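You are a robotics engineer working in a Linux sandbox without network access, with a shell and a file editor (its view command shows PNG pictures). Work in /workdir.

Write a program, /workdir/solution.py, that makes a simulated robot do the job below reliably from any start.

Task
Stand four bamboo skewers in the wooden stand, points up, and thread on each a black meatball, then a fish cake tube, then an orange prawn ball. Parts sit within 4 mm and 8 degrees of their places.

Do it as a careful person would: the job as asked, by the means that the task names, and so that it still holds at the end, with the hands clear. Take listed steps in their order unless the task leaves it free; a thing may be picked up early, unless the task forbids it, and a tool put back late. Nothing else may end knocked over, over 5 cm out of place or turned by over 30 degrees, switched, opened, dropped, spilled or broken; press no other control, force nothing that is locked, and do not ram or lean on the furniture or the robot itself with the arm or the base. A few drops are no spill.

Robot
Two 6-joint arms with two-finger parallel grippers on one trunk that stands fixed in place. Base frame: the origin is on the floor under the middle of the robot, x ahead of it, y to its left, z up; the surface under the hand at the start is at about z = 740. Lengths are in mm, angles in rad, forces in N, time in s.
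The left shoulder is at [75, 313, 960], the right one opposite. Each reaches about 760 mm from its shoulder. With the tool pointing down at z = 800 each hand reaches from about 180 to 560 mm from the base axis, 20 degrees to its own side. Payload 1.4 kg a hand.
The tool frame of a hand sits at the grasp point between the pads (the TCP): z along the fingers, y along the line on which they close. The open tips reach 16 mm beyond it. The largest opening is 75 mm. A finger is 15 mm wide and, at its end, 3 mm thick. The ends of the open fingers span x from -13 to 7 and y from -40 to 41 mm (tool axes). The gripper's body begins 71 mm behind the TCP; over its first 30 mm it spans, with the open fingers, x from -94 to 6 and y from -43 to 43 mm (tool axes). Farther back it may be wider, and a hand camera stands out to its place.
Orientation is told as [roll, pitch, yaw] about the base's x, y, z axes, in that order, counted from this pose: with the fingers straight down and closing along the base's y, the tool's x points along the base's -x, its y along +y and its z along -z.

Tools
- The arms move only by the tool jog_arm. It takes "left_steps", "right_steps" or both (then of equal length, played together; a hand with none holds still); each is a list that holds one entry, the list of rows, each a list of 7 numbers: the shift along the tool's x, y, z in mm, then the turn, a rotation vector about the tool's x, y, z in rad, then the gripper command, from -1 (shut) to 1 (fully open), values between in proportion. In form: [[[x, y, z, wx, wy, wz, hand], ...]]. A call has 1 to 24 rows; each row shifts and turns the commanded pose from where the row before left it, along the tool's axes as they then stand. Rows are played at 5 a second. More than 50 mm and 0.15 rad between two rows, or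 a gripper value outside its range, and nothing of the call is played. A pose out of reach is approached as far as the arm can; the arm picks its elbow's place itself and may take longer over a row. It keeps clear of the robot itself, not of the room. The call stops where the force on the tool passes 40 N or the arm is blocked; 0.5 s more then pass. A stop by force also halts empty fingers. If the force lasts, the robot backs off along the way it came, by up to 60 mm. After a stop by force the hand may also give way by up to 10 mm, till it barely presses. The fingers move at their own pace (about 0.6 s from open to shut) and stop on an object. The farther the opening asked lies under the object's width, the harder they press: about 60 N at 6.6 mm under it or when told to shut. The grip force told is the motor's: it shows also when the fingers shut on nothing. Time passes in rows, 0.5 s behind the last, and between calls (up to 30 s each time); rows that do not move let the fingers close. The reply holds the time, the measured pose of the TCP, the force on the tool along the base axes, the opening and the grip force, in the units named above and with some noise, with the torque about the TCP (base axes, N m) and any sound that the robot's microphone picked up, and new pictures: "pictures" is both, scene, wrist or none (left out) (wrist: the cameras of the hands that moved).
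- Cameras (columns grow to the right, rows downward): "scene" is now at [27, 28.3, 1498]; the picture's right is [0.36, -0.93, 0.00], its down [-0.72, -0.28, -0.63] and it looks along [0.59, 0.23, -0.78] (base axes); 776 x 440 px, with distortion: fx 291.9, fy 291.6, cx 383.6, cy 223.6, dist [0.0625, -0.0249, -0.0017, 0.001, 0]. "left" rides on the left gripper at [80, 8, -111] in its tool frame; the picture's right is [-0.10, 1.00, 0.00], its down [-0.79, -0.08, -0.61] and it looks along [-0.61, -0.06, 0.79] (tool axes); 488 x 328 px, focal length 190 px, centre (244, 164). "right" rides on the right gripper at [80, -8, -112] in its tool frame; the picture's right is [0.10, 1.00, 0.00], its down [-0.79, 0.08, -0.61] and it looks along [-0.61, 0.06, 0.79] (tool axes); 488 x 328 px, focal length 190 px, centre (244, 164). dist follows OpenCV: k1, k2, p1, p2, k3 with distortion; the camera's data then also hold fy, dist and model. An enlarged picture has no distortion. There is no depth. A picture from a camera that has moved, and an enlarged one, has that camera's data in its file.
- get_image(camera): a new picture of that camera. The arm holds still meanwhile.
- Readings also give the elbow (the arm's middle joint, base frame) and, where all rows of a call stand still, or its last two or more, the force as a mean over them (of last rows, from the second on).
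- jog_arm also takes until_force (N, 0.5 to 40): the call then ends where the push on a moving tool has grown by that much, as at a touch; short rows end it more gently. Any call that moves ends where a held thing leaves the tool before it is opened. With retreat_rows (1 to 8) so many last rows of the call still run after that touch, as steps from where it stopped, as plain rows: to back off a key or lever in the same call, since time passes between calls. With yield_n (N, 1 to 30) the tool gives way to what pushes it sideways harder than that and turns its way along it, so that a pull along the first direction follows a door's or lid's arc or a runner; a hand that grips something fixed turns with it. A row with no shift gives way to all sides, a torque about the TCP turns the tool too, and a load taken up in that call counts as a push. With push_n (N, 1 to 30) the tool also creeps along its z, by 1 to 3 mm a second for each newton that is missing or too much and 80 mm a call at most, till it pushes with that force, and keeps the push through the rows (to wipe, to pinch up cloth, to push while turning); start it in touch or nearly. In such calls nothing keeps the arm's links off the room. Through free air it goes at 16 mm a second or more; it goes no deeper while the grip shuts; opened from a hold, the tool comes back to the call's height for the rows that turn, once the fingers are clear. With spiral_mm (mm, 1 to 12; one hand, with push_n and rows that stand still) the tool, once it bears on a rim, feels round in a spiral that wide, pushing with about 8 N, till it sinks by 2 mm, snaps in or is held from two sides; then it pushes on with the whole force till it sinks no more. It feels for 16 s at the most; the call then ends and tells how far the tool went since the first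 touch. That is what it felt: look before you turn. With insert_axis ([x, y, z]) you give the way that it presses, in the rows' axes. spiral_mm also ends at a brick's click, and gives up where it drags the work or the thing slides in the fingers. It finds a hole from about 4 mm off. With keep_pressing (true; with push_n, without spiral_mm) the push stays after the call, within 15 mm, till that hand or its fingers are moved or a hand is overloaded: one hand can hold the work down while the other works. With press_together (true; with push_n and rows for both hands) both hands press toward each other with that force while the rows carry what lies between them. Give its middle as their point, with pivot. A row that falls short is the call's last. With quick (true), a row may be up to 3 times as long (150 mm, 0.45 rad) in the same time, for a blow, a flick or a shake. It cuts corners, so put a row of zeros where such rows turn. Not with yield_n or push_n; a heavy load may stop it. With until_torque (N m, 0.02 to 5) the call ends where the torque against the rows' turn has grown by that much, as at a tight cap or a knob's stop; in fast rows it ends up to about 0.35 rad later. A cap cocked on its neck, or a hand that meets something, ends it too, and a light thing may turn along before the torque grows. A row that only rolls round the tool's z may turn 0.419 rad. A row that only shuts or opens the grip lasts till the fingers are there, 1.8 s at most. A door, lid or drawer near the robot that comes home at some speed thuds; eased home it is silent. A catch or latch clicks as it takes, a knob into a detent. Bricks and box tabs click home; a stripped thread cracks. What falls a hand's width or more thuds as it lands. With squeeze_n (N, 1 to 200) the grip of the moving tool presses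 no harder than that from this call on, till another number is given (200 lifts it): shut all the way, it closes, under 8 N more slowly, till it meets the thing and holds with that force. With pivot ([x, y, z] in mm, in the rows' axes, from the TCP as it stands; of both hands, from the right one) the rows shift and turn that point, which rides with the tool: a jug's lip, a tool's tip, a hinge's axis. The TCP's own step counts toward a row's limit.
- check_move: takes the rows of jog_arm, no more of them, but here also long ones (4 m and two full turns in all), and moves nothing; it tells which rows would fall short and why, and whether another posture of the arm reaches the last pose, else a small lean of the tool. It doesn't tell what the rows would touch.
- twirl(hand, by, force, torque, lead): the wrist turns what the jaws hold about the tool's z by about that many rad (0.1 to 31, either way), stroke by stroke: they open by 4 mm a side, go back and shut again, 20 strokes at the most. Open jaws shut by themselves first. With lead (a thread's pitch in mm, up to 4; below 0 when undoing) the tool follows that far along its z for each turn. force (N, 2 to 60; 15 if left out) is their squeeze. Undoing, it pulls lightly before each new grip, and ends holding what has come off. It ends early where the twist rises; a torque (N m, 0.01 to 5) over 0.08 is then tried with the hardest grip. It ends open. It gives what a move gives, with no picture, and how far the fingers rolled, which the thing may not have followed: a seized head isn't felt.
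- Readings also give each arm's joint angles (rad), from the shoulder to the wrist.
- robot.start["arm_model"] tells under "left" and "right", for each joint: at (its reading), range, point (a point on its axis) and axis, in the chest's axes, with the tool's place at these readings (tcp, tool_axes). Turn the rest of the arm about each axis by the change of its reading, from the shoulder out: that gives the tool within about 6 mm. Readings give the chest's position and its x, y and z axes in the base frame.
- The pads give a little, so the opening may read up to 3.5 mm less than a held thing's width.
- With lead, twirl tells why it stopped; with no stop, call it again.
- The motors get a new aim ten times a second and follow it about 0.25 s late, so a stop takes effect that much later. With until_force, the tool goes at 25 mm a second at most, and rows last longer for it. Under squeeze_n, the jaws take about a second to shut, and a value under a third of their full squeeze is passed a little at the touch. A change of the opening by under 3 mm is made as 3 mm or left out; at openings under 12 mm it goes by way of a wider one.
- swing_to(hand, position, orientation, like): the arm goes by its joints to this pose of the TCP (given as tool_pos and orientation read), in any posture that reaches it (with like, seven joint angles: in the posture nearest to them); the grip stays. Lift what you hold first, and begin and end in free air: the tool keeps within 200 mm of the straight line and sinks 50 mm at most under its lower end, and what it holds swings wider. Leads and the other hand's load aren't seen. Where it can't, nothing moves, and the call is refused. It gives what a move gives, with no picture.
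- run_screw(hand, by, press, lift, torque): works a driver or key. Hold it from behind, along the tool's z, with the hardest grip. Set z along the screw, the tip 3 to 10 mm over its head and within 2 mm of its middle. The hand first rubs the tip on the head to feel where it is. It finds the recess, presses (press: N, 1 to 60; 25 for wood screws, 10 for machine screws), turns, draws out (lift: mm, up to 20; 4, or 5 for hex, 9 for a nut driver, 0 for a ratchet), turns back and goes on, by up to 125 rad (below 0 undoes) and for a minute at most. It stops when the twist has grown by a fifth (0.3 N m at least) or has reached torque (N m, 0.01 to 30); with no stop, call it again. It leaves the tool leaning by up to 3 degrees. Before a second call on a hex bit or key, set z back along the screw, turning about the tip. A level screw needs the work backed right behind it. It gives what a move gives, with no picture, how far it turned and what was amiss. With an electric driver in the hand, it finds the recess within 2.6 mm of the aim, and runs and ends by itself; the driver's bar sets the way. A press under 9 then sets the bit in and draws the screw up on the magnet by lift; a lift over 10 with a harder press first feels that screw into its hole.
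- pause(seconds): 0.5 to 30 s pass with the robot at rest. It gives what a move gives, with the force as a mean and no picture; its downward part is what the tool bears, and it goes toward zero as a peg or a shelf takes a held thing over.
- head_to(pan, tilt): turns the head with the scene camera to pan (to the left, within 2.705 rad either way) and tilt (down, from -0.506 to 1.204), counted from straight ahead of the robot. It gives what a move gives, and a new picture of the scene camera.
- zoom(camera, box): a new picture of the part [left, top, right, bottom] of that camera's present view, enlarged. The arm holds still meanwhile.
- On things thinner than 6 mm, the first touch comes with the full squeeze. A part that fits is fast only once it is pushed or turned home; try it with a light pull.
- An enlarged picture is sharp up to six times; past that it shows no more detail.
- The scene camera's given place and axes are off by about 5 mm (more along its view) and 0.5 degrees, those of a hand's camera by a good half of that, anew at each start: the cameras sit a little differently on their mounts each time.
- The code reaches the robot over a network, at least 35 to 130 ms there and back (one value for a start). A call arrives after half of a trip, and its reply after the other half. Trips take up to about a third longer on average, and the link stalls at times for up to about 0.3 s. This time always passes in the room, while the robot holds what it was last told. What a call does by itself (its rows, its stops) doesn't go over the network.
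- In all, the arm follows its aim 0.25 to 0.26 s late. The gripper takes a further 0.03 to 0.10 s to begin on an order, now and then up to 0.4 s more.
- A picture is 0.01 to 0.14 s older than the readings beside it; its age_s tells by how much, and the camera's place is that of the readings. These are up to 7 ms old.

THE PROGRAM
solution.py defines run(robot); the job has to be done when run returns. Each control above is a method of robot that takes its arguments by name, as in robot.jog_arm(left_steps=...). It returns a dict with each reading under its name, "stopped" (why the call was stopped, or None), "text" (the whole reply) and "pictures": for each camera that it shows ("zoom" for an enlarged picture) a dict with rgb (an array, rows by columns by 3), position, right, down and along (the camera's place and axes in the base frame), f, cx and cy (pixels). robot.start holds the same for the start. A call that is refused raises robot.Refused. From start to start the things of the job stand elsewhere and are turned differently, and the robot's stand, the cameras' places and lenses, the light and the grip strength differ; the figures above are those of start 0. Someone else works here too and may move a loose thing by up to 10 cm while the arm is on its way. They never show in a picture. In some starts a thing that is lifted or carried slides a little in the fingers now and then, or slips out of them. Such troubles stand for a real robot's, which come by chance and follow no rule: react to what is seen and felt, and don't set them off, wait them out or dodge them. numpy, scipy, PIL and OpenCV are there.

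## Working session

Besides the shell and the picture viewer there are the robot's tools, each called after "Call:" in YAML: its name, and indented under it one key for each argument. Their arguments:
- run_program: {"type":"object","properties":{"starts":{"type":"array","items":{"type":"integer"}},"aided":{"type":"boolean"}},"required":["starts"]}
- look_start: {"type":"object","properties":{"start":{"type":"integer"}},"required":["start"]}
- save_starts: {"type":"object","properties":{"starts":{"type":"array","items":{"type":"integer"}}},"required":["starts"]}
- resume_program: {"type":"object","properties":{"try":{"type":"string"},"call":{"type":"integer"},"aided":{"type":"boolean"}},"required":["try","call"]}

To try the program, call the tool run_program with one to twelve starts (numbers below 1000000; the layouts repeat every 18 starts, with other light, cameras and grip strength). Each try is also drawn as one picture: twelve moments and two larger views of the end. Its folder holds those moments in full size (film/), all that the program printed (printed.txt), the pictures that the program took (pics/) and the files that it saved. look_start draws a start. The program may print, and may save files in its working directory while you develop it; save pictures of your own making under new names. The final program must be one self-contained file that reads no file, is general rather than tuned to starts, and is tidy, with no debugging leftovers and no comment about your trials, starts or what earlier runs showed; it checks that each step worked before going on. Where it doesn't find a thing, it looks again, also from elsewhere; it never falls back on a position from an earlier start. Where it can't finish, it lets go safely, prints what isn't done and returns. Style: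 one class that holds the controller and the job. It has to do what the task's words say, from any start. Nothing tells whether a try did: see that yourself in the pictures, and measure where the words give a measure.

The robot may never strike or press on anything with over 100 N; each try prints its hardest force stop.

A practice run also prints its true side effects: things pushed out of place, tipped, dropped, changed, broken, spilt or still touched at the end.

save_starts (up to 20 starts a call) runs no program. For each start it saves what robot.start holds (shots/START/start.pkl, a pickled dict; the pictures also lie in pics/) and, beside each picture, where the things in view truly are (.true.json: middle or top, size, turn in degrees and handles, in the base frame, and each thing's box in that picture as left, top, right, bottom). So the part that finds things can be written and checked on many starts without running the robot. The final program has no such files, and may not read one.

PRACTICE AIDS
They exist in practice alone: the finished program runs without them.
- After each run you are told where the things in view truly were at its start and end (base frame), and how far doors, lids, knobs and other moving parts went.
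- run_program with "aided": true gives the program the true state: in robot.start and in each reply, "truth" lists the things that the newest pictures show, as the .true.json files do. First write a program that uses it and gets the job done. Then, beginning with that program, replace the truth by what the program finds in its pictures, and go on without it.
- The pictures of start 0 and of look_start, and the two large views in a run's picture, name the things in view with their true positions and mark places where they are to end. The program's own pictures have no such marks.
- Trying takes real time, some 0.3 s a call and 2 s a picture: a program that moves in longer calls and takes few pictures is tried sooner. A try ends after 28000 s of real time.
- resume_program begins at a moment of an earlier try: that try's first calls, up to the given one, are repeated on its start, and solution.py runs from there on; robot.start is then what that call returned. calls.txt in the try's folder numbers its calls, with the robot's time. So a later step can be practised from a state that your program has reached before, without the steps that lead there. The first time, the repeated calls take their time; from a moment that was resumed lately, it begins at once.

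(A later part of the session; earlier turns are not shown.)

```bash
cd /workdir && cat src/70_job.py src/25_plan.py src/50_ready.py
```

```text
    # ------------------------------------------------------------------ the job

    def deliver(self, arm):
        """Bring what an arm holds to its place."""
        if arm.load.kind is SKEWER:
            self.stand_skewer(arm, self.free_slots())
            return
        skewers = [skewer for skewer in self.standing()
                   if skewer.slot == arm.bound_for and len(self.food_on(skewer)) == FOOD.index(arm.load.kind)]
        if not skewers or not self.thread(arm, skewers[0]):
            self.set_down(arm)
            self.survey()

    def move_aside(self, parts):
        """Pick up the first of these parts that can be gripped, to set it down elsewhere. Returns whether one could."""
        for part in parts:
            plan = self.plan_moving(part)
            if plan.score > 0:
                self.fetch_food(plan, None)
                return True
        return False

    def awkward_food(self):
        """The parts that couldn't be threaded from where they lie once the skewers stand."""
        threading_scores = self.threading_scores(self.skewers_to_be())
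        return (part for part in self.loose_food() if self.plan_threading(part, threading_scores).score < 0.8)

    def fetch_next_food(self, skewer):
        kind = FOOD[len(self.food_on(skewer))]
        parts = [part for part in self.loose_food() if part.kind is kind]
        if not parts:
            raise RuntimeError(f"no further {kind.name} was found")
        threading_scores = self.threading_scores([skewer], kind)
        plan = max((self.plan_threading(part, threading_scores) for part in parts), key=lambda plan: plan.score)
        if plan.score > 0:
            self.fetch_food(plan, skewer)
            return
        gaps = cdist([other.pose[:3, 3] for other in self.loose_food()], [part.pose[:3, 3] for part in parts]).min(1)
        if not self.move_aside([self.loose_food()[k] for k in np.argsort(gaps) if gaps[k] < 120]):
            raise RuntimeError(f"no further {kind.name} is within reach")

    def inspect(self):
        """Look at the full stand with all three cameras: every part must be in its seat."""
        middle, views = carry(self.stand, 845 * UP), []
        for arm in (self.busy, self.other(self.busy)):
            self.watch(arm)
        for arm in self.arms:
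            self.look(arm)
            views.append(self.look_closely(arm, middle, 140))
        views.append(self.scene_view(middle, 160))
        for skewer in self.standing():
            self.measure_skewer(skewer, views, self.slots()[skewer.slot])
        for part in self.parts:
            if part.skewer is not None and not self.is_seated(part, views):
                raise RuntimeError(f"a {part.kind.name} doesn't show in its seat")

    def do_next_step(self):
        """Do the next step of the job. Returns whether there was one."""
        holding = [arm for arm in self.arms if arm.load is not None]
        waiting = sorted(self.standing(), key=lambda skewer: (len(self.food_on(skewer)), skewer.slot))
        if not (self.left.calibrated and self.right.calibrated):
            self.calibrate(self.right if self.left.calibrated else self.left)
        elif holding:
            self.deliver(holding[0])
        elif self.free_slots():
            if waiting or not self.move_aside(self.awkward_food()):
                self.fetch_skewer()
        elif len(self.food_on(waiting[0])) < len(FOOD):
            self.fetch_next_food(waiting[0])
        else:
            self.inspect()
            crooked = min(waiting, key=lambda skewer: skewer.pose[2, 2])
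            if crooked.pose[2, 2] > np.cos(MOST_LEAN):
                return False
            self.straighten(crooked)
        return True

    def recover(self):
        """Back out of a step that failed, and see whether the hands still hold anything."""
        if self.busy.aim is not None:
            self.busy.shunned.append(self.busy.aim)
        for arm in self.arms:
            self.draw_back(arm)
            self.check_load(arm)

    def put_away(self, arm):
        """Empty a hand: food goes on a free spot and a skewer back into the holder."""
        if arm.load is not None and arm.load.kind is SKEWER:
            self.stand_skewer(arm, self.free_holder_slots())
        elif arm.load is not None:
            self.set_down(arm)

    def lower_and_let_go(self, arm):
        """If a hand still holds something, lower that straight down to the table, or until it touches, and open."""
        if arm.load is not None:
            balls = self.placed_spheres(arm.load)
            height = np.min(balls[:, 2] - balls[:, 3] - self.floor_under(balls[:, :3]))
            start = arm.command
            self.play_rows(arm, [shifted(start, -max(height - 10, 0) * UP)], until_force=15)
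            self.let_go(arm)
            self.play_rows(arm, [start])

    def finish(self, done):
        """Empty the hands, move them clear, and tell what isn't done."""
        steps = [self.recover]
        for empty in (self.put_away, self.lower_and_let_go):
            steps += [partial(empty, self.left), partial(empty, self.right), self.park]
        for step in steps:
            try:
                step()
            except self.troubles as trouble:
                print(f"While finishing: {trouble}.")
        if done:
            print("All four skewers stand in the stand, each with a meatball, a tube and a prawn ball.")
            return
        threaded = [part.kind for part in self.parts if part.skewer is not None]
        left = [(COUNT - len(self.standing()), "skewer(s) to stand")]
        left += [(COUNT - sum(kind is other for other in threaded), f"{kind.name}(s) to thread") for kind in FOOD]
        print("Not done:", "".join(f"{count} {what}, " for count, what in left if count) + "the last check.")

    def run(self):
        done, troubles = False, 0
        for _ in range(MOST_STEPS):
            try:
                if not self.surveyed:
                    self.recover()
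                    self.survey()
                    self.surveyed = True
                done = not self.do_next_step()
            except self.troubles as trouble:
                print(f"Looking again, as {trouble}.")
                troubles, self.surveyed = troubles + 1, False
            if done or troubles == MOST_TROUBLES:
                break
        self.finish(done)


def run(robot):
    SkewerJob(robot).run()
    # ------------------------------------------------------------------ finding a free way

    @staticmethod
    def hand_spheres(arm, opening):
        """Spheres that fill the fingers, the palm, the motor and the camera, in the tool frame."""
        rows = []
        for z in np.arange(14.3, -62, -4.5):
            front, back, thick = (np.interp(-z, -FINGER[:, 0], FINGER[:, k]) for k in (1, 2, 3))
            xs = np.linspace(front + thick / 2, back - thick / 2, int((back - front) / max(4.5, thick / 2)) + 1)
            rows += [[x, side * (opening + thick) / 2, z, thick / 2] for x in xs for side in (-1, 1)]
        lens = carry(inverse(arm.tool_fix) @ arm.mount, [0, 0, -11])
        return np.vstack([rows, spheres(np.mgrid[-82:-4:6j, -32:32:5j, -78:-77].T, 16),
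                          spheres(spaced(np.array([-45, 0, -90]), [-45, 0, -190], 20), 33),
                          spheres([-80, 0, -100], 18), spheres(spaced(np.array([-20, 0, -121]), lens, 7), 6),
                          spheres(lens, 16)])

    @staticmethod
    def thing_spheres(thing):
        """Spheres that fill a skewer or a piece of food, in its own frame."""
        if thing.kind is SKEWER:
            heights = np.arange(2, TIP[2], 4.0)
            return spheres(np.outer(heights, UP), np.where(heights < PADDLE[1, 2], 5.0, 2.3))
        if thing.kind is TUBE:
            return spheres(np.outer([-5.0, 0.0, 5.0], UP), TUBE.radius + 1)
        return spheres(np.zeros(3), thing.kind.radius)

    def placed_spheres(self, thing):
        own = self.thing_spheres(thing)
        return spheres(carry(thing.pose, own[:, :3]), own[:, 3])

    def arm_spheres(self, arm, tools, q, opening, loaded=True):
        """Middles and radii of spheres that fill the hand, its load and the forearm at many poses."""
        hand = self.hand_spheres(arm, opening)
        if loaded and arm.load is not None:
            load = self.thing_spheres(arm.load)
            hand = np.vstack([hand, spheres(carry(arm.hold, load[:, :3]), load[:, 3])])
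        joints = self.chain(arm, q)[1]
        links = [joints[:, a] + (joints[:, a + 1] - joints[:, a]) * share
                 for a, count in ((2, 10), (3, 3), (4, 2)) for share in np.arange(count) / count]
        middles = np.concatenate([carry(tools, hand[:, :3]), np.stack(links, 1)], 1)
        return middles, np.r_[hand[:, 3], np.full(len(links), 46.0)]

    def obstacles(self, arm, things, planning):
        """Spheres for these things, the clutter and the other arm, which in a plan is where it will watch from."""
        other = self.other(arm)
        tool = other.watch if planning else self.tool(other)
        middles, radii = self.arm_spheres(other, tool[None], self.solve(other, tool[None])[0], other.width)
        return np.vstack([self.clutter, spheres(middles[0, ::-3], radii[::-3] + 20), *map(self.placed_spheres, things)])

    def other(self, arm):
        return self.right if arm is self.left else self.left

    def things(self, *but):
        """What stands on the table, without these."""
        left_out = [id(thing) for thing in (*but, self.left.load, self.right.load)]
        return [thing for thing in self.skewers + self.parts if id(thing) not in left_out]

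    def room(self, middles, radii, obstacles, floor=0.0):
        """The least distance of an arm's spheres to anything, at each pose. They may come close to the floor level."""
        gaps = np.minimum(middles[..., 2] - TABLE_Z + 7 * (floor >= TABLE_Z), box_distance(TRUNK, middles))
        if self.stand is not None:
            for box, place in ((STAND, self.stand), (HOLDER, self.holder), (BOARD, self.board), (CARD, self.board)):
                gaps = np.minimum(gaps, box_distance(box, carry(inverse(place), middles.reshape(-1, 3))).reshape(gaps.shape)
                                  + 7 * (floor >= box[1, 2]))
        gaps = (gaps - radii).min(1)
        for index, points in enumerate(middles):
            near = obstacles[box_distance(np.array([points.min(0), points.max(0)]), obstacles[:, :3]) - obstacles[:, 3] < 80]
            gaps[index] = (cdist(points, near[:, :3]) - radii[:, None] - near[:, 3]).min(initial=gaps[index])
        return gaps

    def detour(self, arm, start, end, attempt):
        """Poses to pass on the way: none, then ever higher and nearer to the shoulder, then by chance."""
        if attempt == 0:
            return []
        chance = attempt >= 12
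        height = min(start[2, 3], end[2, 3]) + (self.random.uniform(40, 280) if chance else 25 * attempt)
        passes = []
        for end_pose in (start, end):
            out = (end_pose[:3, 3] - arm.points[0]) * [1, 1, 0]
            rise = max(height - end_pose[2, 3], 0)
            back = np.clip(np.linalg.norm(out) - 480, 0, 0.5 * rise) * unit(out)
            aside = self.random.normal(0, 0.3 * rise + 5, 3) * [1, 1, 0] - self.random.uniform() * back if chance else -back
            passes.append(shifted(end_pose, rise * UP + aside))
        if chance and attempt % 2:
            passes.insert(1, shifted(nudged(passes[0], difference(passes[1], passes[0]) / 2), self.random.normal(0, [70, 70, 25])))
        return passes

    def find_way(self, arm, target, keep):
        """Joint angles along a way to a true pose that keeps so many mm from all that is known, or None."""
        start, obstacles = self.tool(arm), self.obstacles(arm, self.things(), planning=False)
        for attempt in range(60):
            stops = [start, *self.detour(arm, start, target, attempt), target]
            for step in (28.0, 7.0):
                legs = [between(a, b, step) for a, b in zip(stops, stops[1:]) if np.abs(a - b).max() > 1e-6]
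                path = np.concatenate([start[None]] + legs)
                q, margin = self.joints_for(arm, path)
                in_reach = margin[-1] >= 0 and margin[1:].min() >= min(0.02, margin[0], margin[-1]) - 0.005
                if not in_reach or np.abs(np.diff(q, axis=0)).max() > 0.02 * step:
                    break
                room = self.room(*self.arm_spheres(arm, path, q, arm.width), obstacles)
                ends = [room[k] - 1 + keep / 80 * np.linalg.norm(path[:, :3, 3] - path[k, :3, 3], axis=1) for k in (0, -1)]
                if np.any(room < np.minimum(keep, np.minimum(*ends))):
                    break
            else:
                rows = np.cumsum(1 / np.clip(room / 9, 1, 4)).astype(int)
                return q[np.r_[False, np.diff(rows[:-1]) > 0, True]]
        return None

    def travel(self, arm, target):
        """Move to a true pose by a free way, slowly where it is narrow. An idle arm that is in the way moves aside."""
        if self.is_at(arm, target, 2):
            return
        arm.aim, other = target, self.other(arm)
        for keep in CLEARANCES:
            way = self.find_way(arm, target, keep)
            if way is not None:
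                self.move(arm, way)
                return
            if arm is self.busy and not self.is_at(other, other.aside):
                self.travel(other, other.aside)
        raise RuntimeError(f"the {arm.name} arm finds no free way to {np.round(target[:3, 3])}")

    def rate(self, arm, visits, opening, things, floor=0.0):
        """How good each of many choices is in reach and room, or 0 where it can't be done.

        visits is a list of tool poses that a choice needs, each an array over the choices.
        """
        choices, visits = visits[0].shape[:-2], np.reshape(visits, (len(visits), -1, 4, 4))
        score = np.zeros(visits.shape[1])
        able = np.flatnonzero(np.all(np.linalg.norm(carry(visits, WRIST) - arm.points[1], axis=-1) < WRIST_REACH, 0))
        if len(able):
            q, margin = self.joints_for(arm, visits[:, able].reshape(-1, 4, 4))
            margin = margin.reshape(len(visits), -1).min(0)
            q, able, margin = q.reshape(len(visits), -1, 6)[:, margin > 0.03], able[margin > 0.03], margin[margin > 0.03]
        if len(able):
            hand = self.arm_spheres(arm, visits[:, able].reshape(-1, 4, 4), q.reshape(-1, 6), opening, loaded=False)
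            room = self.room(*hand, self.obstacles(arm, things, planning=True), floor).reshape(len(visits), -1).min(0)
            out = visits[0, able, :3, 3] - arm.points[0]
            handy = np.minimum(550 / np.linalg.norm(out, axis=1), 1) * np.minimum(1 + 45 * DEG + arm.side * bearing(out), 1)
            ease = np.minimum(2.5 * margin, 0.5) + 0.1 * (np.sin(q[0, :, 4]) + np.cos(q[0, :, 5]) - 1)
            score[able] = (np.minimum(room / 10, 1) + ease) * handy * (room > 2.5)
        for shunned in arm.shunned:
            score[pose_gap(visits, shunned).min(0) < 35] *= 0.6
        return score.reshape(choices)


    def slots(self):
        return [self.stand @ pose([0, y, STAND_FLOOR]) for y in STAND_SLOTS]

    def free_slots(self):
        """Numbers and poses of the stand's slots that have no skewer."""
        taken = [skewer.slot for skewer in self.standing()]
        return [(index, slot) for index, slot in enumerate(self.slots()) if index not in taken]

    def free_holder_slots(self):
        """The same for the holder, whose slots have no number."""
        slots = [self.holder @ pose([0, y, HOLDER_FLOOR]) for y in HOLDER_SLOTS]
        return [(None, slot) for slot in slots
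                if all(np.linalg.norm(slot[:3, 3] - thing.pose[:3, 3]) > 10 for thing in self.things())]

    def standing(self):
        return [skewer for skewer in self.skewers if skewer.slot is not None]

    def food_on(self, skewer):
        return [part for part in self.parts if part.skewer is skewer]

    def loose_food(self):
        return [part for part in self.parts if part.skewer is None]

    def measure_skewer(self, skewer, views, slot):
        """Find how a skewer leans in a slot, and move its food along. Returns whether the views show it."""
        before, skewer.pose = skewer.pose, slot
        place, share = self.fit_thing(skewer, views, LEAN_SPREAD, LEAN_PIVOT)
        skewer.pose = place if share > 0.45 else before
        for part in self.food_on(skewer):
            part.pose = skewer.pose @ pose(part.kind.seat * UP)
        return share > 0.45

    def is_seated(self, part, views):
        """Whether the views show a part in its seat on its skewer."""
        part.pose = part.skewer.pose @ pose(part.kind.seat * UP)
        part.pose, share = self.fit_thing(part, views, np.diag([1.5, 1.5, 1.2, 0, 0, 0]))
        return bool(share > 0.4) and any(self.has_tint(view, part) for view in views)

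    def find_skewers(self, close_view):
        """Add the skewers that stand in the stand, with their food, and those in the holder."""
        for block, slots in ((self.stand, self.free_slots()), (self.holder, self.free_holder_slots())):
            view = close_view(carry(block, 835 * UP), 160) if len(self.skewers) < COUNT else None
            for index, slot in slots:
                if len(self.skewers) == COUNT:
                    return
                skewer = Record(kind=SKEWER, pose=slot, slot=index)
                for kind in FOOD[::-1] if block is self.stand else ():
                    part = Record(kind=kind, skewer=skewer, views=[])
                    if self.is_seated(part, [view]):
                        self.parts.append(part)
                if self.measure_skewer(skewer, [view], slot) or self.food_on(skewer):
                    self.skewers.append(skewer)

    def survey(self):
        """Move the arms aside and find anew all but what they hold; what is missing, with their cameras too."""
        self.park()
        self.find_fixtures()
        loads = [arm.load for arm in self.arms if arm.load is not None]
        self.skewers = [thing for thing in loads if thing.kind is SKEWER]
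        self.parts = [thing for thing in loads if thing.kind is not SKEWER]
        for arm in self.arms:
            arm.watch = self.facing_stand(-55 * DEG * arm.side, 45 * DEG, 265, 985)
        wide = self.scene_view(carry(self.board, [-50, 0, BOARD_Z]), 600)
        self.find_clutter(wide)
        self.find_skewers(self.scene_view)
        self.find_food(wide, self.scene_view)
        for arm in self.arms:
            if (self.missing_food() or len(self.skewers) < COUNT) and arm.calibrated and arm.load is None:
                self.watch(arm)
                self.find_skewers(partial(self.look_closely, arm))
                self.find_food(arm.whole, partial(self.look_closely, arm))

    # ------------------------------------------------------------------ getting ready

    def facing_stand(self, heading, tilt, distance, height):
        return pose(carry(self.stand, height * UP) - distance * turn(UP * heading)[:, 0], tool_axes(heading, tilt))

    def is_at(self, arm, target, within=20):
        return pose_gap(self.tool(arm), target) < within

    def park(self):
        for arm in (self.busy, self.other(self.busy)):
            if not self.is_at(arm, arm.aside):
                self.travel(arm, arm.aside)

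    def watch(self, arm):
        """Bring an arm to where its camera sees the stand from the side."""
        if self.is_at(arm, arm.watch):
            return
        self.travel(arm, arm.watch)
        self.set_opening(arm, FULL_OPENING)
        if not self.look(arm):
            raise RuntimeError(f"the {arm.name} camera doesn't find the stand where it was")

    def calibrate(self, arm):
        """Learn an arm's errors, and where its fingers are, from several views of the stand."""
        self.park()
        self.busy = arm
        self.set_opening(arm, FULL_OPENING)
        ahead, matches = bearing(self.stand[:3, 3] - arm.points[0]), 0
        for swing, tilt, distance, height in self.random.normal(CALIBRATION_POSES, (3, 2, 5, 0)):
            target = self.facing_stand(ahead + swing * arm.side * DEG, tilt * DEG, distance, height + 70 * bool(self.standing()))
            if self.rate(arm, [target], FULL_OPENING, self.things()) > 0:
                self.travel(arm, shifted(target, max(960 - height, 0) * UP * (matches == 0)))
                matches += self.look(arm)
                arm.finger_views.append(self.enlarge(arm.name, arm.whole, project(with_pose(arm.whole, arm.mount), np.zeros(3)), 80))
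        tool_fix = self.find_fingertips(arm, arm.finger_views) if matches >= 3 else None
        if tool_fix is None:
            raise RuntimeError(f"the {arm.name} hand couldn't be located in its pictures")
        arm.tool_fix, arm.calibrated, arm.finger_views = tool_fix, True, []
```

```bash
cd /workdir && cat dev/hooks.py dev/fault.py dev/build.sh; cat runs/034_start61/printed.txt | head -50
```

```text
import pickle, traceback, time as _time, builtins
np.set_printoptions(precision=2, suppress=True, linewidth=220)
KEEP_VIEWS = True
RESUME = None
import io
CONSTS = dict(SKEWER=SKEWER, MEATBALL=MEATBALL, TUBE=TUBE, PRAWN=PRAWN)
class Spy:
    def __init__(s, r): s.r = r; s.start = r.start; s.truth = []; s.Refused = r.Refused; s.calls = 0; s.pics = 0
    def __getattr__(s, n):
        def f(**k):
            out = getattr(s.r, n)(**k); s.calls += 1; s.pics += len(out.get('pictures') or {})
            if out.get('truth') and out.get('pictures'): s.truth = out['truth']
            return out
        return f
def fmt(x):
    if isinstance(x, Record):
        if hasattr(x, 'side'): return x.name
        if hasattr(x, 'kind'): return '%s%s' % (x.kind.name, np.round(x.pose[:3, 3], 1))
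        if hasattr(x, 'body'): return x.name
        if hasattr(x, 'score'): return 'plan(%s %s %.2f)' % (x.arm.name, fmt(x.part), x.score)
        return 'view'
    if isinstance(x, np.ndarray):
        if x.shape == (4, 4): return 'P%s z%s' % (np.round(x[:3, 3], 1), np.round(x[:3, 2], 3))
        if x.size > 8: return 'array'
        return str(x)
    if isinstance(x, (list, tuple)): return '[' + ','.join(map(fmt, x)) + ']'
    if isinstance(x, float): return '%.2f' % x
    return str(x)[:30]
class Dev(SkewerJob):
    depth = 0
    def say(s, *a):
        s.logf.write('%6.1f c%-4d %s%s\n' % (s.reply['clock'], s.robot.calls, ' ' * s.depth, ' '.join(map(str, a)))); s.logf.flush()
    def __init__(s, robot):
        s.logf = open('log.txt', 'w'); s.kept = []; s.W = None
        s.images, s.packs, s.snaps = {}, [], {}
        if RESUME:
            s.robot, s.reply = robot, robot.start; s.restore(*RESUME)
        else: super().__init__(robot)
    def snapshot(s):
        job = s
        class P(pickle.Pickler):
            def persistent_id(self, o):
                for n, c in CONSTS.items():
                    if o is c: return n
                if isinstance(o, np.ndarray) and o.ndim == 3 and o.size > 100000:
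                    if id(o) not in job.images: job.images[id(o)] = (len(job.packs), o); job.packs.append(cv2.imencode('.png', np.clip(o, 0, 255).astype(np.uint8))[1])
                    used.add(id(o)); return job.images[id(o)][0]
        used = set(); f = io.BytesIO()
        P(f).dump({k: v for k, v in vars(s).items() if k not in ('robot', 'logf', 'kept', 'images', 'packs', 'snaps', 'reply', 'troubles')})
        s.images = {k: v for k, v in s.images.items() if k in used}
        s.snaps[s.robot.calls] = f.getvalue()
    def restore(s, run, call):
        snaps, packs = pickle.load(open('/workdir/runs/%s/snaps.pkl' % run, 'rb'))
        class U(pickle.Unpickler):
            def persistent_load(self, n): return CONSTS[n] if isinstance(n, str) else cv2.imdecode(packs[n], cv2.IMREAD_UNCHANGED).astype(np.float32)
        vars(s).update(U(io.BytesIO(snaps[call])).load()); s.robot.calls = call; s.troubles = (RuntimeError, ValueError, s.robot.Refused)
    def do_next_step(s):
        s.snapshot(); s.say('STEP'); return super().do_next_step()
    def keep(s, tag, **extra):
        st = {a.name: dict(q=a.q.copy(), read=a.read.copy(), width=a.width, mount=a.mount, errors=a.errors.copy(), play=a.play.copy(), fix=a.tool_fix,
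                           load=None if a.load is None else a.load.kind.name, hold=getattr(a, 'hold', None), calibrated=a.calibrated) for a in s.arms}
        things = [(t.kind.name, t.pose.copy()) for t in s.skewers + s.parts]
        s.kept.append(dict(tag=tag, call=s.robot.calls, arms=st, stand=s.stand, holder=s.holder, board=s.board, things=things, truth=s.robot.truth, W=s.world(), **extra))
        return len(s.kept) - 1
    def pack(s, v):
        if not hasattr(v, 'packed'):
            v.packed = cv2.imencode('.png', np.clip(v.rgb, 0, 255).astype(np.uint8))[1]
        return {k: x for k, x in vars(v).items() if k != 'rgb'}
    def world(s):
        if s.stand is None: return None
        if s.W is None and s.scene_fix is not None and s.skewers:
            y0 = min((-40, 60, 110), key=lambda y: abs(y - s.stand[1, 3]))
            s.W = s.stand @ inverse(flat_pose(477, y0, 0))
        return s.W
    def vs_truth(s, kind, place):
        if s.world() is None: return ''
        name = 'bamboo' if kind is SKEWER else kind.name
        p = carry(place, TIP / 2 if kind is SKEWER else np.zeros(3))
        c = [(carry(s.W, t['centre']), t) for t in s.robot.truth if name in t['name'] and 'centre' in t]
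        if not c: return ''
        q, t = min(c, key=lambda c: np.linalg.norm(c[0] - p))
        return 'est-true %s tilt %.1f/%.1f' % (np.round(p - q, 1), np.arccos(min(abs(place[2, 2]), 1)) / DEG, t.get('tilt', -1))
    def fit_thing(s, thing, views, spread, pivot=(0, 0, 0)):
        place, share = super().fit_thing(thing, views, spread, pivot)
        if not getattr(s, 'quiet', False) and (share > 0.3 or s.depth < 1 or not getattr(s, 'surveying', False)):
            n = s.keep('fit', kind=thing.kind.name, before=thing.pose.copy(), place=place, share=share, spread=spread, pivot=np.array(pivot, float),
                       index=[t is thing for t in s.skewers + s.parts], held=[a.name for a in s.arms if a.load is thing], views=[s.pack(v) for v in views] if KEEP_VIEWS else [])
            d = difference(place, thing.pose)
            s.say('fit#%d' % n, thing.kind.name, 'share %.2f' % share, 'moved', d[:3], d[3:] / DEG, s.vs_truth(thing.kind, place))
        return place, share
    def find_skewers(s, *a):
        s.surveying = True; super().find_skewers(*a); s.surveying = False
    def examine(s, *a):
        s.quiet = True
        part = super().examine(*a)
        s.quiet = False
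        if part is not None: s.say('found', fmt(part), part.pose[:3, 2], s.vs_truth(part.kind, part.pose))
        return part
    def look(s, arm):
        a = s.tool(arm); ok = super().look(arm); e = difference(s.tool(arm), a)
        n = s.keep('look', hand=arm.name, ok=ok, views=[s.pack(arm.whole)] if KEEP_VIEWS and not ok else [])
        s.say('look#%d' % n, arm.name, ok, e[:3], e[3:] / DEG)
        return ok
    def drive(s, arm, path):
        q0 = arm.q.copy(); ok = super().drive(arm, path)
        want = s.chain(arm, np.array(path[-1]))[0]; e = difference(s.chain(arm, arm.q)[0], want)
        s.say('drive', arm.name, len(path), 'dq', np.round((path[-1] - q0) * 1000).astype(int), 'err', np.round((arm.q - path[-1]) * 1000, 1), e[:3], 'F', s.reply[arm.name + '_wrist_force'], 'w', arm.width, s.reply[arm.name + '_finger_force'], s.reply['stopped'] or '')
        return ok
    def verdict(s):
        T = s.robot.r.get_image(camera='scene').get('truth')
        if not T or s.stand is None: return ''
        y0 = min((-40, 60, 110), key=lambda y: abs(y - s.stand[1, 3])); out = []
        for y in STAND_SLOTS:
            for n, z in (('bamboo', 836), ('meatball', 824), ('tube', 849.5), ('prawn', 875)):
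                c = [(np.linalg.norm(np.subtract(t['centre'], [477, y0 + y, z])), min(t['tilt'], 180 - t['tilt'])) for t in T if n in t['name'] and 'centre' in t]
                out.append(min(c) if c else (999, 0))
        out = np.array(out); return 'WORST %.1f mm %d deg' % tuple(out.max(0))
    def set_opening(s, arm, opening, *o):
        super().set_opening(arm, opening, *o)
        s.say('opening', arm.name, '%.1f' % opening, o, '->', arm.width, s.reply[arm.name + '_finger_force'], s.reply['stopped'] or '')
    def take_readings(s, reply):
        super().take_readings(reply)
        t = reply.get('text', '')
        for key in ('sound', 'heard', 'thud', 'slid', 'left the'):
            if key in t: s.say('TEXT', ' | '.join(l for l in t.splitlines() if key in l)[:200]); break
def traced(name):
    inner = getattr(SkewerJob, name)
    def f(s, *a, **k):
        s.say(name, *map(fmt, a)); s.depth += 1
        try:
            r = inner(s, *a, **k)
            if r is not None: s.say('=', fmt(r))
            return r
        except RuntimeError as e:
            if not hasattr(e, 'seen'): e.seen = True; s.say('RAISE', e)
            raise
        finally: s.depth -= 1
    setattr(Dev, name, f)
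for _n in ('survey calibrate travel glide settle enter watch fetch_skewer insert_skewer fetch_food thread set_down close_on let_go sight_threading '
           'recover find_fixtures seat straighten give_up inspect').split():
    if hasattr(SkewerJob, _n): traced(_n)
def run(robot):
    j = Dev(Spy(robot)); t0 = _time.process_time()
    try: j.run()
    except Exception: traceback.print_exc(); j.say(traceback.format_exc())
    finally:
        print(j.verdict(), 'clock %.0f calls %d pics %d cpu %.0f' % (j.reply['clock'], j.robot.calls, j.robot.pics, _time.process_time() - t0))
        pickle.dump(j.kept, open('keep.pkl', 'wb')); pickle.dump((j.snaps, j.packs), open('snaps.pkl', 'wb'))

# fault injection: chosen by the start's left shoulder-independent hash
import os
FAULTS = {"*": [("squeeze", "food", k, 0) for k in range(1, 13)]}
class Dev(Dev):
    def __init__(s, robot):
        super().__init__(robot); s.n = {'skewer': 0, 'food': 0}; s.fault = None; s.pending = None
        path = '/workdir/dev/faults.txt'
        key = '%.0f' % robot.start['left_tool_pos'][1]
        s.fault = FAULTS.get(os.getcwd().split('start')[-1]) or FAULTS['*']
        print('FAULT', s.fault, os.getcwd())
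    def deliver(s, arm):
        k = 'skewer' if arm.load.kind is SKEWER else 'food'
        if k == 'skewer' or arm.bound_for is not None: s.n[k] += 1
        for what, kind, count, arg in s.fault:
            if kind == k and count == s.n[k] and (what, kind, count) not in s.n:
                s.n[what, kind, count] = 1
                if what == 'quit': raise KeyboardInterrupt
                if what == 'squeeze':
                    s.say('INJECT squeeze'); s.set_opening(arm, 0.0, FOOD_SQUEEZE); continue
                s.pending = what, arg
        super().deliver(arm)
    def run(s):
        try: super().run()
        except KeyboardInterrupt: s.finish(False)
    def drive(s, arm, path):
        if s.pending and arm.load is not None:
            what, share = s.pending; s.pending = None
            cut = max(1, int(share * len(path)))
            ok = super().drive(arm, path[:cut])
            s.say('INJECT', what, fmt(arm.load))
            g = arm.grip
            s.robot.jog_arm(**{arm.name + '_steps': [[[0, 0, 0, 0, 0, 0, (arm.width + 8) / 37.5 - 1]] * 3]})
            s.take_readings(s.robot.jog_arm(**{arm.name + '_steps': [[[0, 0, 0, 0, 0, 0, g]] * 2]}))
            if cut >= len(path): return ok
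            path = path[cut:]
        return super().drive(arm, path)
#!/bin/bash
# build.sh [extra files appended]
cd /workdir; cat src/[0-9]*.py > main.py; cat main.py "$@" > solution.py; python3 -m py_compile solution.py
FAULT [('squeeze', 'food', 1, 0), ('squeeze', 'food', 2, 0), ('squeeze', 'food', 3, 0), ('squeeze', 'food', 4, 0), ('squeeze', 'food', 5, 0), ('squeeze', 'food', 6, 0), ('squeeze', 'food', 7, 0), ('squeeze', 'food', 8, 0), ('squeeze', 'food', 9, 0), ('squeeze', 'food', 10, 0), ('squeeze', 'food', 11, 0), ('squeeze', 'food', 12, 0)] /workdir/runs/034_start61
Looking again, as the fish cake tube is no longer where it was seen.
Looking again, as the fish cake tube is no longer in the left hand.
Looking again, as the fish cake tube is no longer in the left hand.
Looking again, as the fish cake tube is no longer in the left hand.
Looking again, as the fish cake tube is no longer in the left hand.
Looking again, as the right arm didn't get through (it fell short).
Looking again, as the right arm finds no free way to [ 250. -470. 1000.].
Looking again, as the right arm finds no free way to [ 250. -470. 1000.].
Looking again, as the right arm finds no free way to [ 250. -470. 1000.].
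Looking again, as the right arm finds no free way to [ 250. -470. 1000.].
Looking again, as the right arm finds no free way to [ 250. -470. 1000.].
Looking again, as the right arm finds no free way to [ 250. -470. 1000.].
Looking again, as the right arm finds no free way to [ 250. -470. 1000.].
Looking again, as the right arm finds no free way to [ 250. -470. 1000.].
While finishing: the right arm finds no free way to [ 250. -470. 1000.].
While finishing: the right arm finds no free way to [ 250. -470. 1000.].
Not done: 2 prawn ball(s) to thread, the last check.
WORST 100.0 mm 3 deg clock 975 calls 783 pics 358 cpu 122
```

```bash
cd /workdir && grep -n -A4 "INJECT squeeze" runs/034_start61/log.txt | cut -c1-200 | head -90; grep -n "RAISE" runs/034_start61/log.txt | cut -c1-200
```

```text
387: 302.4 c242  INJECT squeeze
388- 303.8 c243  opening left 0.0 (2.5,) -> 24.6 2.5 
389- 303.8 c243  thread left skewer[475.5 138.1 762.1]
390- 303.8 c243   travel left P[470.4 140.2 954.5] z[ 0.53 -0.2  -0.82]
391- 307.2 c244    drive left 12 dq [ 553  105 -772  663   -6   -4] err [ 0.7  1.5 -4.1  5.7  0.1 -0.3] [-0.31 -0.17  0.25] F [-4.1, 2.9, -1.6] w 24.6 1.9 
--
458: 343.9 c278  INJECT squeeze
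459- 344.8 c279  opening left 0.0 (2.5,) -> 25.0 1.6 
460- 344.8 c279  thread left skewer[475.   87.5 762.2]
461- 344.8 c279   travel left P[470.3  87.8 955.6] z[ 0.64 -0.03 -0.77]
462- 349.3 c280    drive left 17 dq [ 770 -100 -507  670  305  390] err [ 0.2  4.2  2.6  1.1 -0.9 -0.7] [-0.89  0.31 -2.92] F [-4.6, 3.6, -2.6] w 25.0 1.5 
--
532: 389.2 c317  INJECT squeeze
533- 390.1 c318  opening left 0.0 (2.5,) -> 25.1 1.6 
534- 390.1 c318  thread left skewer[475.9  37.6 761.9]
535- 390.1 c318   travel left P[470.   37.1 955.4] z[ 0.7   0.05 -0.72]
536- 394.4 c319    drive left 16 dq [ 603   69 -806  901  504  591] err [-1.3 -4.1  9.8 -9.9 -4.1 -9.8] [-0.21  0.57 -0.69] F [-4.0, 4.2, -1.4] w 25.1 1.9 
--
613: 437.2 c356  INJECT squeeze
614- 438.1 c357  opening left 0.0 (2.5,) -> 24.6 1.7 
615- 438.1 c357  thread left skewer[475.8 -12.2 761.6]
616- 438.1 c357   travel left P[471.1 -12.9 952.7] z[ 0.62  0.12 -0.78]
617- 441.7 c358    drive left 13 dq [  213   591 -1611  1276   551   834] err [-1.7 -3.6 11.  -6.  -3.4 -6.8] [-0.53  1.17 -1.55] F [-7.6, 9.4, -3.4] w 24.6 2.2 
--
737: 516.6 c418  INJECT squeeze
738- 517.5 c419  opening left 0.0 (2.5,) -> 20.2 3.4 
739- 517.5 c419  thread left skewer[474.7 137.6 762. ]
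740- 517.5 c419   travel left P[470.7 139.  955.4] z[ 0.53 -0.21 -0.82]
741- 520.4 c420    drive left 9 dq [ 237 -191 -337  539  -13   -4] err [-1.8  2.7 -6.8  3.9 -5.2 -1. ] [ 0.8  -0.32  0.88] F [-5.6, 2.5, -1.7] w 20.2 3.8 
--
808: 557.4 c454  INJECT squeeze
809- 558.4 c455  TEXT stopped in row 1 (left hand): the held thing left the tool; the commanded pose is now the measured one
810- 559.2 c456  opening left 0.0 (2.5,) -> 0.0 33.5 
811- 559.2 c456  thread left skewer[475.   87.3 761.9]
812- 559.2 c456   travel left P[468.1  87.  954.7] z[ 0.56 -0.03 -0.82]
--
872: 604.8 c490  INJECT squeeze
873- 605.8 c491  TEXT stopped in row 1 (left hand): the held thing left the tool; the commanded pose is now the measured one
874- 606.7 c492  opening left 0.0 (2.5,) -> 0.0 0.1 
875- 606.7 c492  thread left skewer[475.   87.4 761.9]
876- 606.7 c492   travel left P[469.6  86.9 955.6] z[ 0.71 -0.04 -0.7 ]
--
935: 651.0 c525  INJECT squeeze
936- 651.9 c526  opening left 0.0 (2.5,) -> 20.3 2.0 
937- 651.9 c526  thread left skewer[475.   87.4 761.9]
938- 651.9 c526   travel left P[468.4  85.9 955. ] z[ 0.76  0.12 -0.64]
939- 655.8 c527    drive left 14 dq [ 567 -307 -225  699  559  568] err [-1.   6.5 -1.2  4.  -1.4 -1.1] [-0.31  0.55 -2.98] F [-3.0, 4.4, -0.5] w 20.3 2.2 
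--
1006: 694.6 c561  INJECT squeeze
1007- 696.1 c562  TEXT stopped in row 1 (left hand): the held thing left the tool; the commanded pose is now the measured one
1008- 696.1 c562  opening left 0.0 (2.5,) -> 0.0 45.9 stopped in row 1 (left hand): the held thing left the tool; the commanded pose is now the measured one
1009- 696.1 c562  thread left skewer[475.1  37.3 762. ]
1010- 696.1 c562   travel left P[471.2  36.6 956.7] z[ 0.57  0.04 -0.82]
--
1072: 743.9 c598  INJECT squeeze
1073- 745.9 c599  opening left 0.0 (2.5,) -> 0.0 28.4 
1074- 745.9 c599  thread left skewer[475.1  37.4 762. ]
1075- 745.9 c599   travel left P[474.6  41.1 956.8] z[ 0.07 -0.41 -0.91]
1076- 751.5 c600    drive left 23 dq [ 617 -232 -156  543 -345 -846] err [ 1.8  3.6 -1.  -3.4  0.7  5.4] [ 0.23 -1.21 -1.31] F [-7.8, 4.0, -3.1] w 0.0 28.3 
--
1136: 793.1 c633  INJECT squeeze
1137- 793.9 c634  opening left 0.0 (2.5,) -> 20.6 2.7 
1138- 793.9 c634  thread left skewer[475.1  37.3 762. ]
1139- 793.9 c634   travel left P[469.   36.4 955.5] z[ 0.76  0.05 -0.65]
1140- 798.8 c635    drive left 20 dq [ 813 -312 -165  640  554  570] err [ -2.7  -5.9  18.2 -12.   -6.9  -5.8] [-1.45  1.72 -2.86] F [-3.7, 4.9, -1.3] w 20.6 3.2 
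--
1212: 843.6 c674  INJECT squeeze
1213- 844.4 c675  opening left 0.0 (2.5,) -> 19.8 1.9 
1214- 844.4 c675  thread left skewer[475.  -12.5 762.1]
1215- 844.4 c675   travel left P[473.4 -12.6 954.9] z[ 0.76 -0.01 -0.65]
1216- 849.6 c676    drive left 20 dq [ 360 -631  502  262  735  716] err [-0.4 -2.1 -0.5 -3.6 -4.4 -4.6] [ 0.39 -0.82  1.47] F [6.6, -5.2, 1.1] w 17.0 6.7 
685: 479.1 c391   RAISE the fish cake tube is no longer where it was seen
820: 566.5 c462    RAISE the fish cake tube is no longer in the left hand
884: 613.8 c498    RAISE the fish cake tube is no longer in the left hand
1018: 704.4 c568    RAISE the fish cake tube is no longer in the left hand
1083: 754.9 c605    RAISE the fish cake tube is no longer in the left hand
1421: 969.5 c782    RAISE the right arm didn't get through (it fell short)
1427: 975.2 c783    RAISE the right arm finds no free way to [ 250. -470. 1000.]
1431: 975.2 c783    RAISE the right arm finds no free way to [ 250. -470. 1000.]
1435: 975.2 c783    RAISE the right arm finds no free way to [ 250. -470. 1000.]
1439: 975.2 c783    RAISE the right arm finds no free way to [ 250. -470. 1000.]
1443: 975.2 c783    RAISE the right arm finds no free way to [ 250. -470. 1000.]
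1447: 975.2 c783    RAISE the right arm finds no free way to [ 250. -470. 1000.]
1451: 975.2 c783    RAISE the right arm finds no free way to [ 250. -470. 1000.]
1455: 975.2 c783    RAISE the right arm finds no free way to [ 250. -470. 1000.]
1458: 975.2 c783   RAISE the right arm finds no free way to [ 250. -470. 1000.]
1460: 975.2 c783   RAISE the right arm finds no free way to [ 250. -470. 1000.]
```

```bash
cd /workdir && sed -n 1385,1432p runs/034_start61/log.txt | cut -c1-230; tail -8 runs/034_start61/calls.txt | cut -c1-600
```

```text
 952.3 c768    fit#305 prawn ball share 0.87 moved [-0.88 -0.31  0.27] [0. 0. 0.] est-true [-0.2  0.3 -0.3] tilt 3.7/3.0
 952.3 c768    fit#306 skewer share 1.00 moved [ 0.16  0.07 -0.  ] [ 0.62 -1.13  0.  ] est-true [-0.3  0.3 -0. ] tilt 1.3/1.0
 952.3 c768    = [  0.41  -0.28 138.74]
 952.3 c768   glide right P[465.4  83.3 905.4] z[ 0.6   0.22 -0.77] 4
 954.8 c769    drive right 5 dq [   2  -72  164 -155    5    6] err [-2.  -4.8 -8.1 11.7 -0.6  4.9] [ 0.37 -0.75  4.22] F [5.7, 5.3, 0.6] w 26.2 1.6 
 954.8 c769   seat right skewer[475.1  87.4 762. ] [475.09  87.41 762.  ]
 954.8 c769    glide right P[468.3  85.  897.8] z[ 0.61  0.22 -0.77] 4
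 956.6 c770     drive right 4 dq [  1  27   2 -25   3  -2] err [-0.3  3.2 17.6 -9.7  0.4 -1.9] [-1.64 -2.06 -6.95] F [1.4, 1.9, 1.3] w 26.2 1.7 
 956.6 c770    glide right P[468.3  85.  884.9] z[ 0.61  0.22 -0.77] 4
 958.0 c771     drive right 2 dq [  1   6  18 -35   0   2] err [-0.5  6.7 -6.1 12.9  0.5  2.5] [-1.06 -1.42 -2.75] F [-0.2, -0.5, 2.2] w 26.2 2.5 
 958.9 c772    look#307 right True [-0.26  0.32  0.17] [ 0.09 -0.1  -0.07]
 958.9 c774    fit#308 prawn ball share 0.64 moved [ 0.24  0.15 -0.1 ] [0. 0. 0.] est-true [ 0.1  0.  -0.3] tilt 0.6/1.0
 958.9 c774    fit#309 prawn ball share 0.64 moved [ 0.24  0.15 -0.1 ] [0. 0. 0.] est-true [ 0.1  0.  -0.3] tilt 0.6/1.0
 958.9 c774    fit#310 prawn ball share 0.64 moved [ 0.24  0.15 -0.1 ] [0. 0. 0.] est-true [ 0.1  0.  -0.3] tilt 0.6/1.0
 958.9 c774    fit#311 prawn ball share 0.64 moved [ 0.24  0.15 -0.11] [0. 0. 0.] est-true [ 0.1  0.  -0.3] tilt 0.6/1.0
 958.9 c774    fit#312 prawn ball share 0.64 moved [ 0.24  0.15 -0.1 ] [0. 0. 0.] est-true [ 0.1  0.  -0.3] tilt 0.6/1.0
 958.9 c774    fit#313 prawn ball share 0.64 moved [ 0.24  0.15 -0.1 ] [0. 0. 0.] est-true [ 0.1  0.  -0.3] tilt 0.6/1.0
 958.9 c774    fit#314 prawn ball share 0.64 moved [ 0.24  0.15 -0.11] [0. 0. 0.] est-true [ 0.1  0.  -0.3] tilt 0.6/1.0
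 958.9 c774    fit#315 prawn ball share 0.66 moved [ 0.25  0.16 -0.11] [0. 0. 0.] est-true [ 0.1  0.  -0.3] tilt 0.6/1.0
 958.9 c774    fit#316 prawn ball share 0.66 moved [ 0.25  0.16 -0.11] [0. 0. 0.] est-true [ 0.1  0.  -0.4] tilt 0.6/1.0
 958.9 c774    settle right [-0.91  0.04 10.57] [475.09  87.41 876.5 ] [0.70,0.90,1.50]
 960.8 c775     drive right 1 dq [ 0 -2  0 -6  0  0] err [-1.8  1.5 -2.1  2.9  0.1  2.7] [ 0.51 -0.81 -0.4 ] F [0.6, -0.7, -4.5] w 26.2 1.9 
 960.8 c775     = True
 960.8 c775    let_go right
 961.8 c776     opening right 39.0 (2.5,) -> 39.4 0.1 
 961.8 c776    glide right P[467.8  84.9 949.6] z[ 0.61  0.21 -0.77] 8
 964.7 c777     drive right 9 dq [  -3  -17 -229  245   -1   -2] err [ -3.4  16.3 -44.5  17.3  -5.8  -1.4] [4.06 2.6  4.99] F [-3.9, -2.1, -1.2] w 39.4 0.1 
 965.5 c778    look#317 right True [ 0.07 -0.09  0.24] [ 0.16 -0.02 -0.07]
 965.5 c780    fit#318 skewer share 0.99 moved [-0.14 -0.09 -0.41] [0.03 0.08 0.16] est-true [-0.1 -0.1 -0.4] tilt 0.1/0.0
 965.5 c780    fit#319 prawn ball share 0.87 moved [-0.59 -0.08  0.53] [0. 0. 0.] est-true [-0.6 -0.2  0.1] tilt 0.1/1.0
 965.5 c780   = True
 965.5 c780  STEP
 965.5 c780  fetch_food plan(right prawn ball[ 365.9 -183.2  752.5] 1.70) skewer[475.4  37.1 761.6]
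 965.5 c780   watch left
 965.5 c780   travel right P[ 346.  -186.3  804.6] z[ 0.57  0.09 -0.82]
 969.5 c782    drive right 22 dq [-384 -642 1632 -917 -132 -176] err [  448.6   827.6 -2175.1  1313.8   166.6   232.4] [105.35 292.56 197.63] F [4.0, 4.7, -0.2] w 39.4 0.1 
 969.5 c782    RAISE the right arm didn't get through (it fell short)
 969.5 c782  recover
 969.5 c782  survey
 969.5 c782   travel right P[ 250. -470. 1000.] z[ 0.  0. -1.]
 969.5 c782    travel left P[ 250.  470. 1000.] z[ 0.  0. -1.]
 975.2 c783     drive left 17 dq [-457  421 -515  473  729  860] err [-1.6 -1.3  4.5 -0.2 -4.2 -3.4] [-0.68 -0.74 -0.65] F [-3.5, -4.4, -3.0] w 75.0 0.1 
 975.2 c783    RAISE the right arm finds no free way to [ 250. -470. 1000.]
 975.2 c783  recover
 975.2 c783  survey
 975.2 c783   travel right P[ 250. -470. 1000.] z[ 0.  0. -1.]
 975.2 c783    RAISE the right arm finds no free way to [ 250. -470. 1000.]
 975.2 c783  recover
777 964.7 s jog_arm
778 965.5 s jog_arm
779 965.7 s zoom
780 965.8 s zoom
781 968.7 s jog_arm
782 969.5 s swing_to
783 975.2 s jog_arm
784 1005.3 s get_image
```

```bash
cd /workdir && cat dev/kp.py | head -70; cat dev/gaps.py | head -30
```

```text
import sys; sys.path.insert(0,'/workdir'); sys.path.insert(0,'/workdir/dev')
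from main import *
import pickle,time,glob
from vis import tile
np.set_printoptions(precision=2,suppress=True,linewidth=220)
KIND={k.name:k for k in FOOD+(SKEWER,)}
def load(run):
    d=glob.glob(f'/workdir/runs/{run}*')[0]
    return pickle.load(open(d+'/keep.pkl','rb'))
def V(v):
    v=Record(**v);v.rgb=cv2.imdecode(v.packed,cv2.IMREAD_UNCHANGED).astype(np.float32);return v
def job_at(k,start=16):
    class R: Refused=KeyboardInterrupt
    R.start=pickle.load(open(f'/workdir/shots/{start%18}/start.pkl','rb'))
    j=SkewerJob(R())
    things=[Record(kind=KIND[n],pose=p,skewer=None,slot=None,views=[]) for n,p in k['things']]
    j.skewers=[t for t in things if t.kind is SKEWER];j.parts=[t for t in things if t.kind is not SKEWER]
    thing=None
    if 'index' in k:
        thing=next((t for t,i in zip(things,k['index']) if i),None) or Record(kind=KIND[k['kind']],pose=k['before'],skewer=None,views=[])
    for a in j.arms:
        s=k['arms'][a.name];a.q=s['q'];a.read=s['read'];a.errors=s['errors'];a.play=s['play'];a.mount=s['mount'];a.tool_fix=s['fix'];a.width=s['width'];a.calibrated=s['calibrated'];a.hold=s['hold']
        if a.name in k.get('held',[]): a.load=thing
    j.stand,j.holder,j.board=k['stand'],k['holder'],k['board']
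    return j,thing,[V(v) for v in k.get('views',[])]
def overlay(j,v,thing,place,im=None,col=(255,0,255)):
    im=np.ascontiguousarray(np.clip((v.rgb/255.)**0.7*255,0,255).astype(np.uint8)) if im is None else im
    for p in project(v,j.outline(v,thing,place)[0]): cv2.circle(im,tuple(np.int32((p-.5)*16)),14,col,-1,cv2.LINE_AA,4)
    return im
def show(K,ns,cols=3,marks=True):
    ims=[]
    for n in ns:
        k=K[n];j,thing,views=job_at(k)
        for v in views:
            im=np.ascontiguousarray(np.clip((v.rgb/255.)**0.7*255,0,255).astype(np.uint8))
            if thing is not None and marks: im=overlay(j,v,thing,k['place'],im)
            if v.pose[2,1]>0: im=np.ascontiguousarray(im[::-1,::-1])
            im=cv2.resize(im,(488,328),interpolation=cv2.INTER_AREA)
            cv2.putText(im,'%d %.2f'%(n,k.get('share',0)),(5,18),0,0.6,(255,255,0),1)
            ims.append(im)
    ims+=[np.zeros_like(ims[0])]*(-len(ims)%cols)
    cv2.imwrite('/tmp/m.png',np.vstack([np.hstack(ims[i:i+cols]) for i in range(0,len(ims),cols)])[...,::-1])
if __name__=='__main__' and sys.argv[0].endswith('kp.py'):
    show(load(sys.argv[1]),[int(a) for a in sys.argv[2:] if a.isdigit()],marks='raw' not in sys.argv)
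def snap(run,call,start=None):
    """the job as it was at a STEP"""
    import io
    d=glob.glob(f'/workdir/runs/{run}*')[0]
    snaps,packs=pickle.load(open(d+'/snaps.pkl','rb'))
    C=dict(SKEWER=SKEWER,MEATBALL=MEATBALL,TUBE=TUBE,PRAWN=PRAWN)
    class U(pickle.Unpickler):
        def find_class(self,m,n): return KeyboardInterrupt if n=='Refused' else super().find_class(m,n)
        def persistent_load(self,n): return C[n] if isinstance(n,str) else cv2.imdecode(packs[n],cv2.IMREAD_UNCHANGED).astype(np.float32)
    j=SkewerJob.__new__(SkewerJob);vars(j).update(U(io.BytesIO(snaps[call])).load());return j
import sys,re,glob,numpy as np
# results of each entry
E=[];F=0;N=[]
for d in sorted(sum([glob.glob(f'/workdir/runs/{r}*') for r in sys.argv[1:]],[])):
    L=open(d+'/log.txt').read().splitlines()
    for i,l in enumerate(L):
        if ' enter ' in l:
            ind=len(l[13:])-len(l[13:].lstrip())
            e=next(k for k in range(i+1,len(L)) if re.match(' {%d}= '%(ind+1),L[k][13:]))
            n=sum('drive' in x for x in L[i:e]);N.append(n)
            if 'False' in L[e]: F+=1; print(d[-11:],l[:14],'no line-up',n);continue
            if ' 11 ' in l:
                r=next(x for x in L[e+1:] if re.search(r'= \[',x)); c=[float(x) for x in r.split('[')[1][:-1].split()]
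                E.append(c)
                if np.hypot(c[0],c[1])>2.8 or c[2]>154: print(d[-11:],l[:14],c)
E=np.array(E);print(len(E),F,'steps',np.percentile(N,[50,95,100]),'side',np.percentile(np.hypot(E[:,0],E[:,1]),[50,90,99,100]).round(1),'z',np.percentile(E[:,2],[0,50,100]))
```

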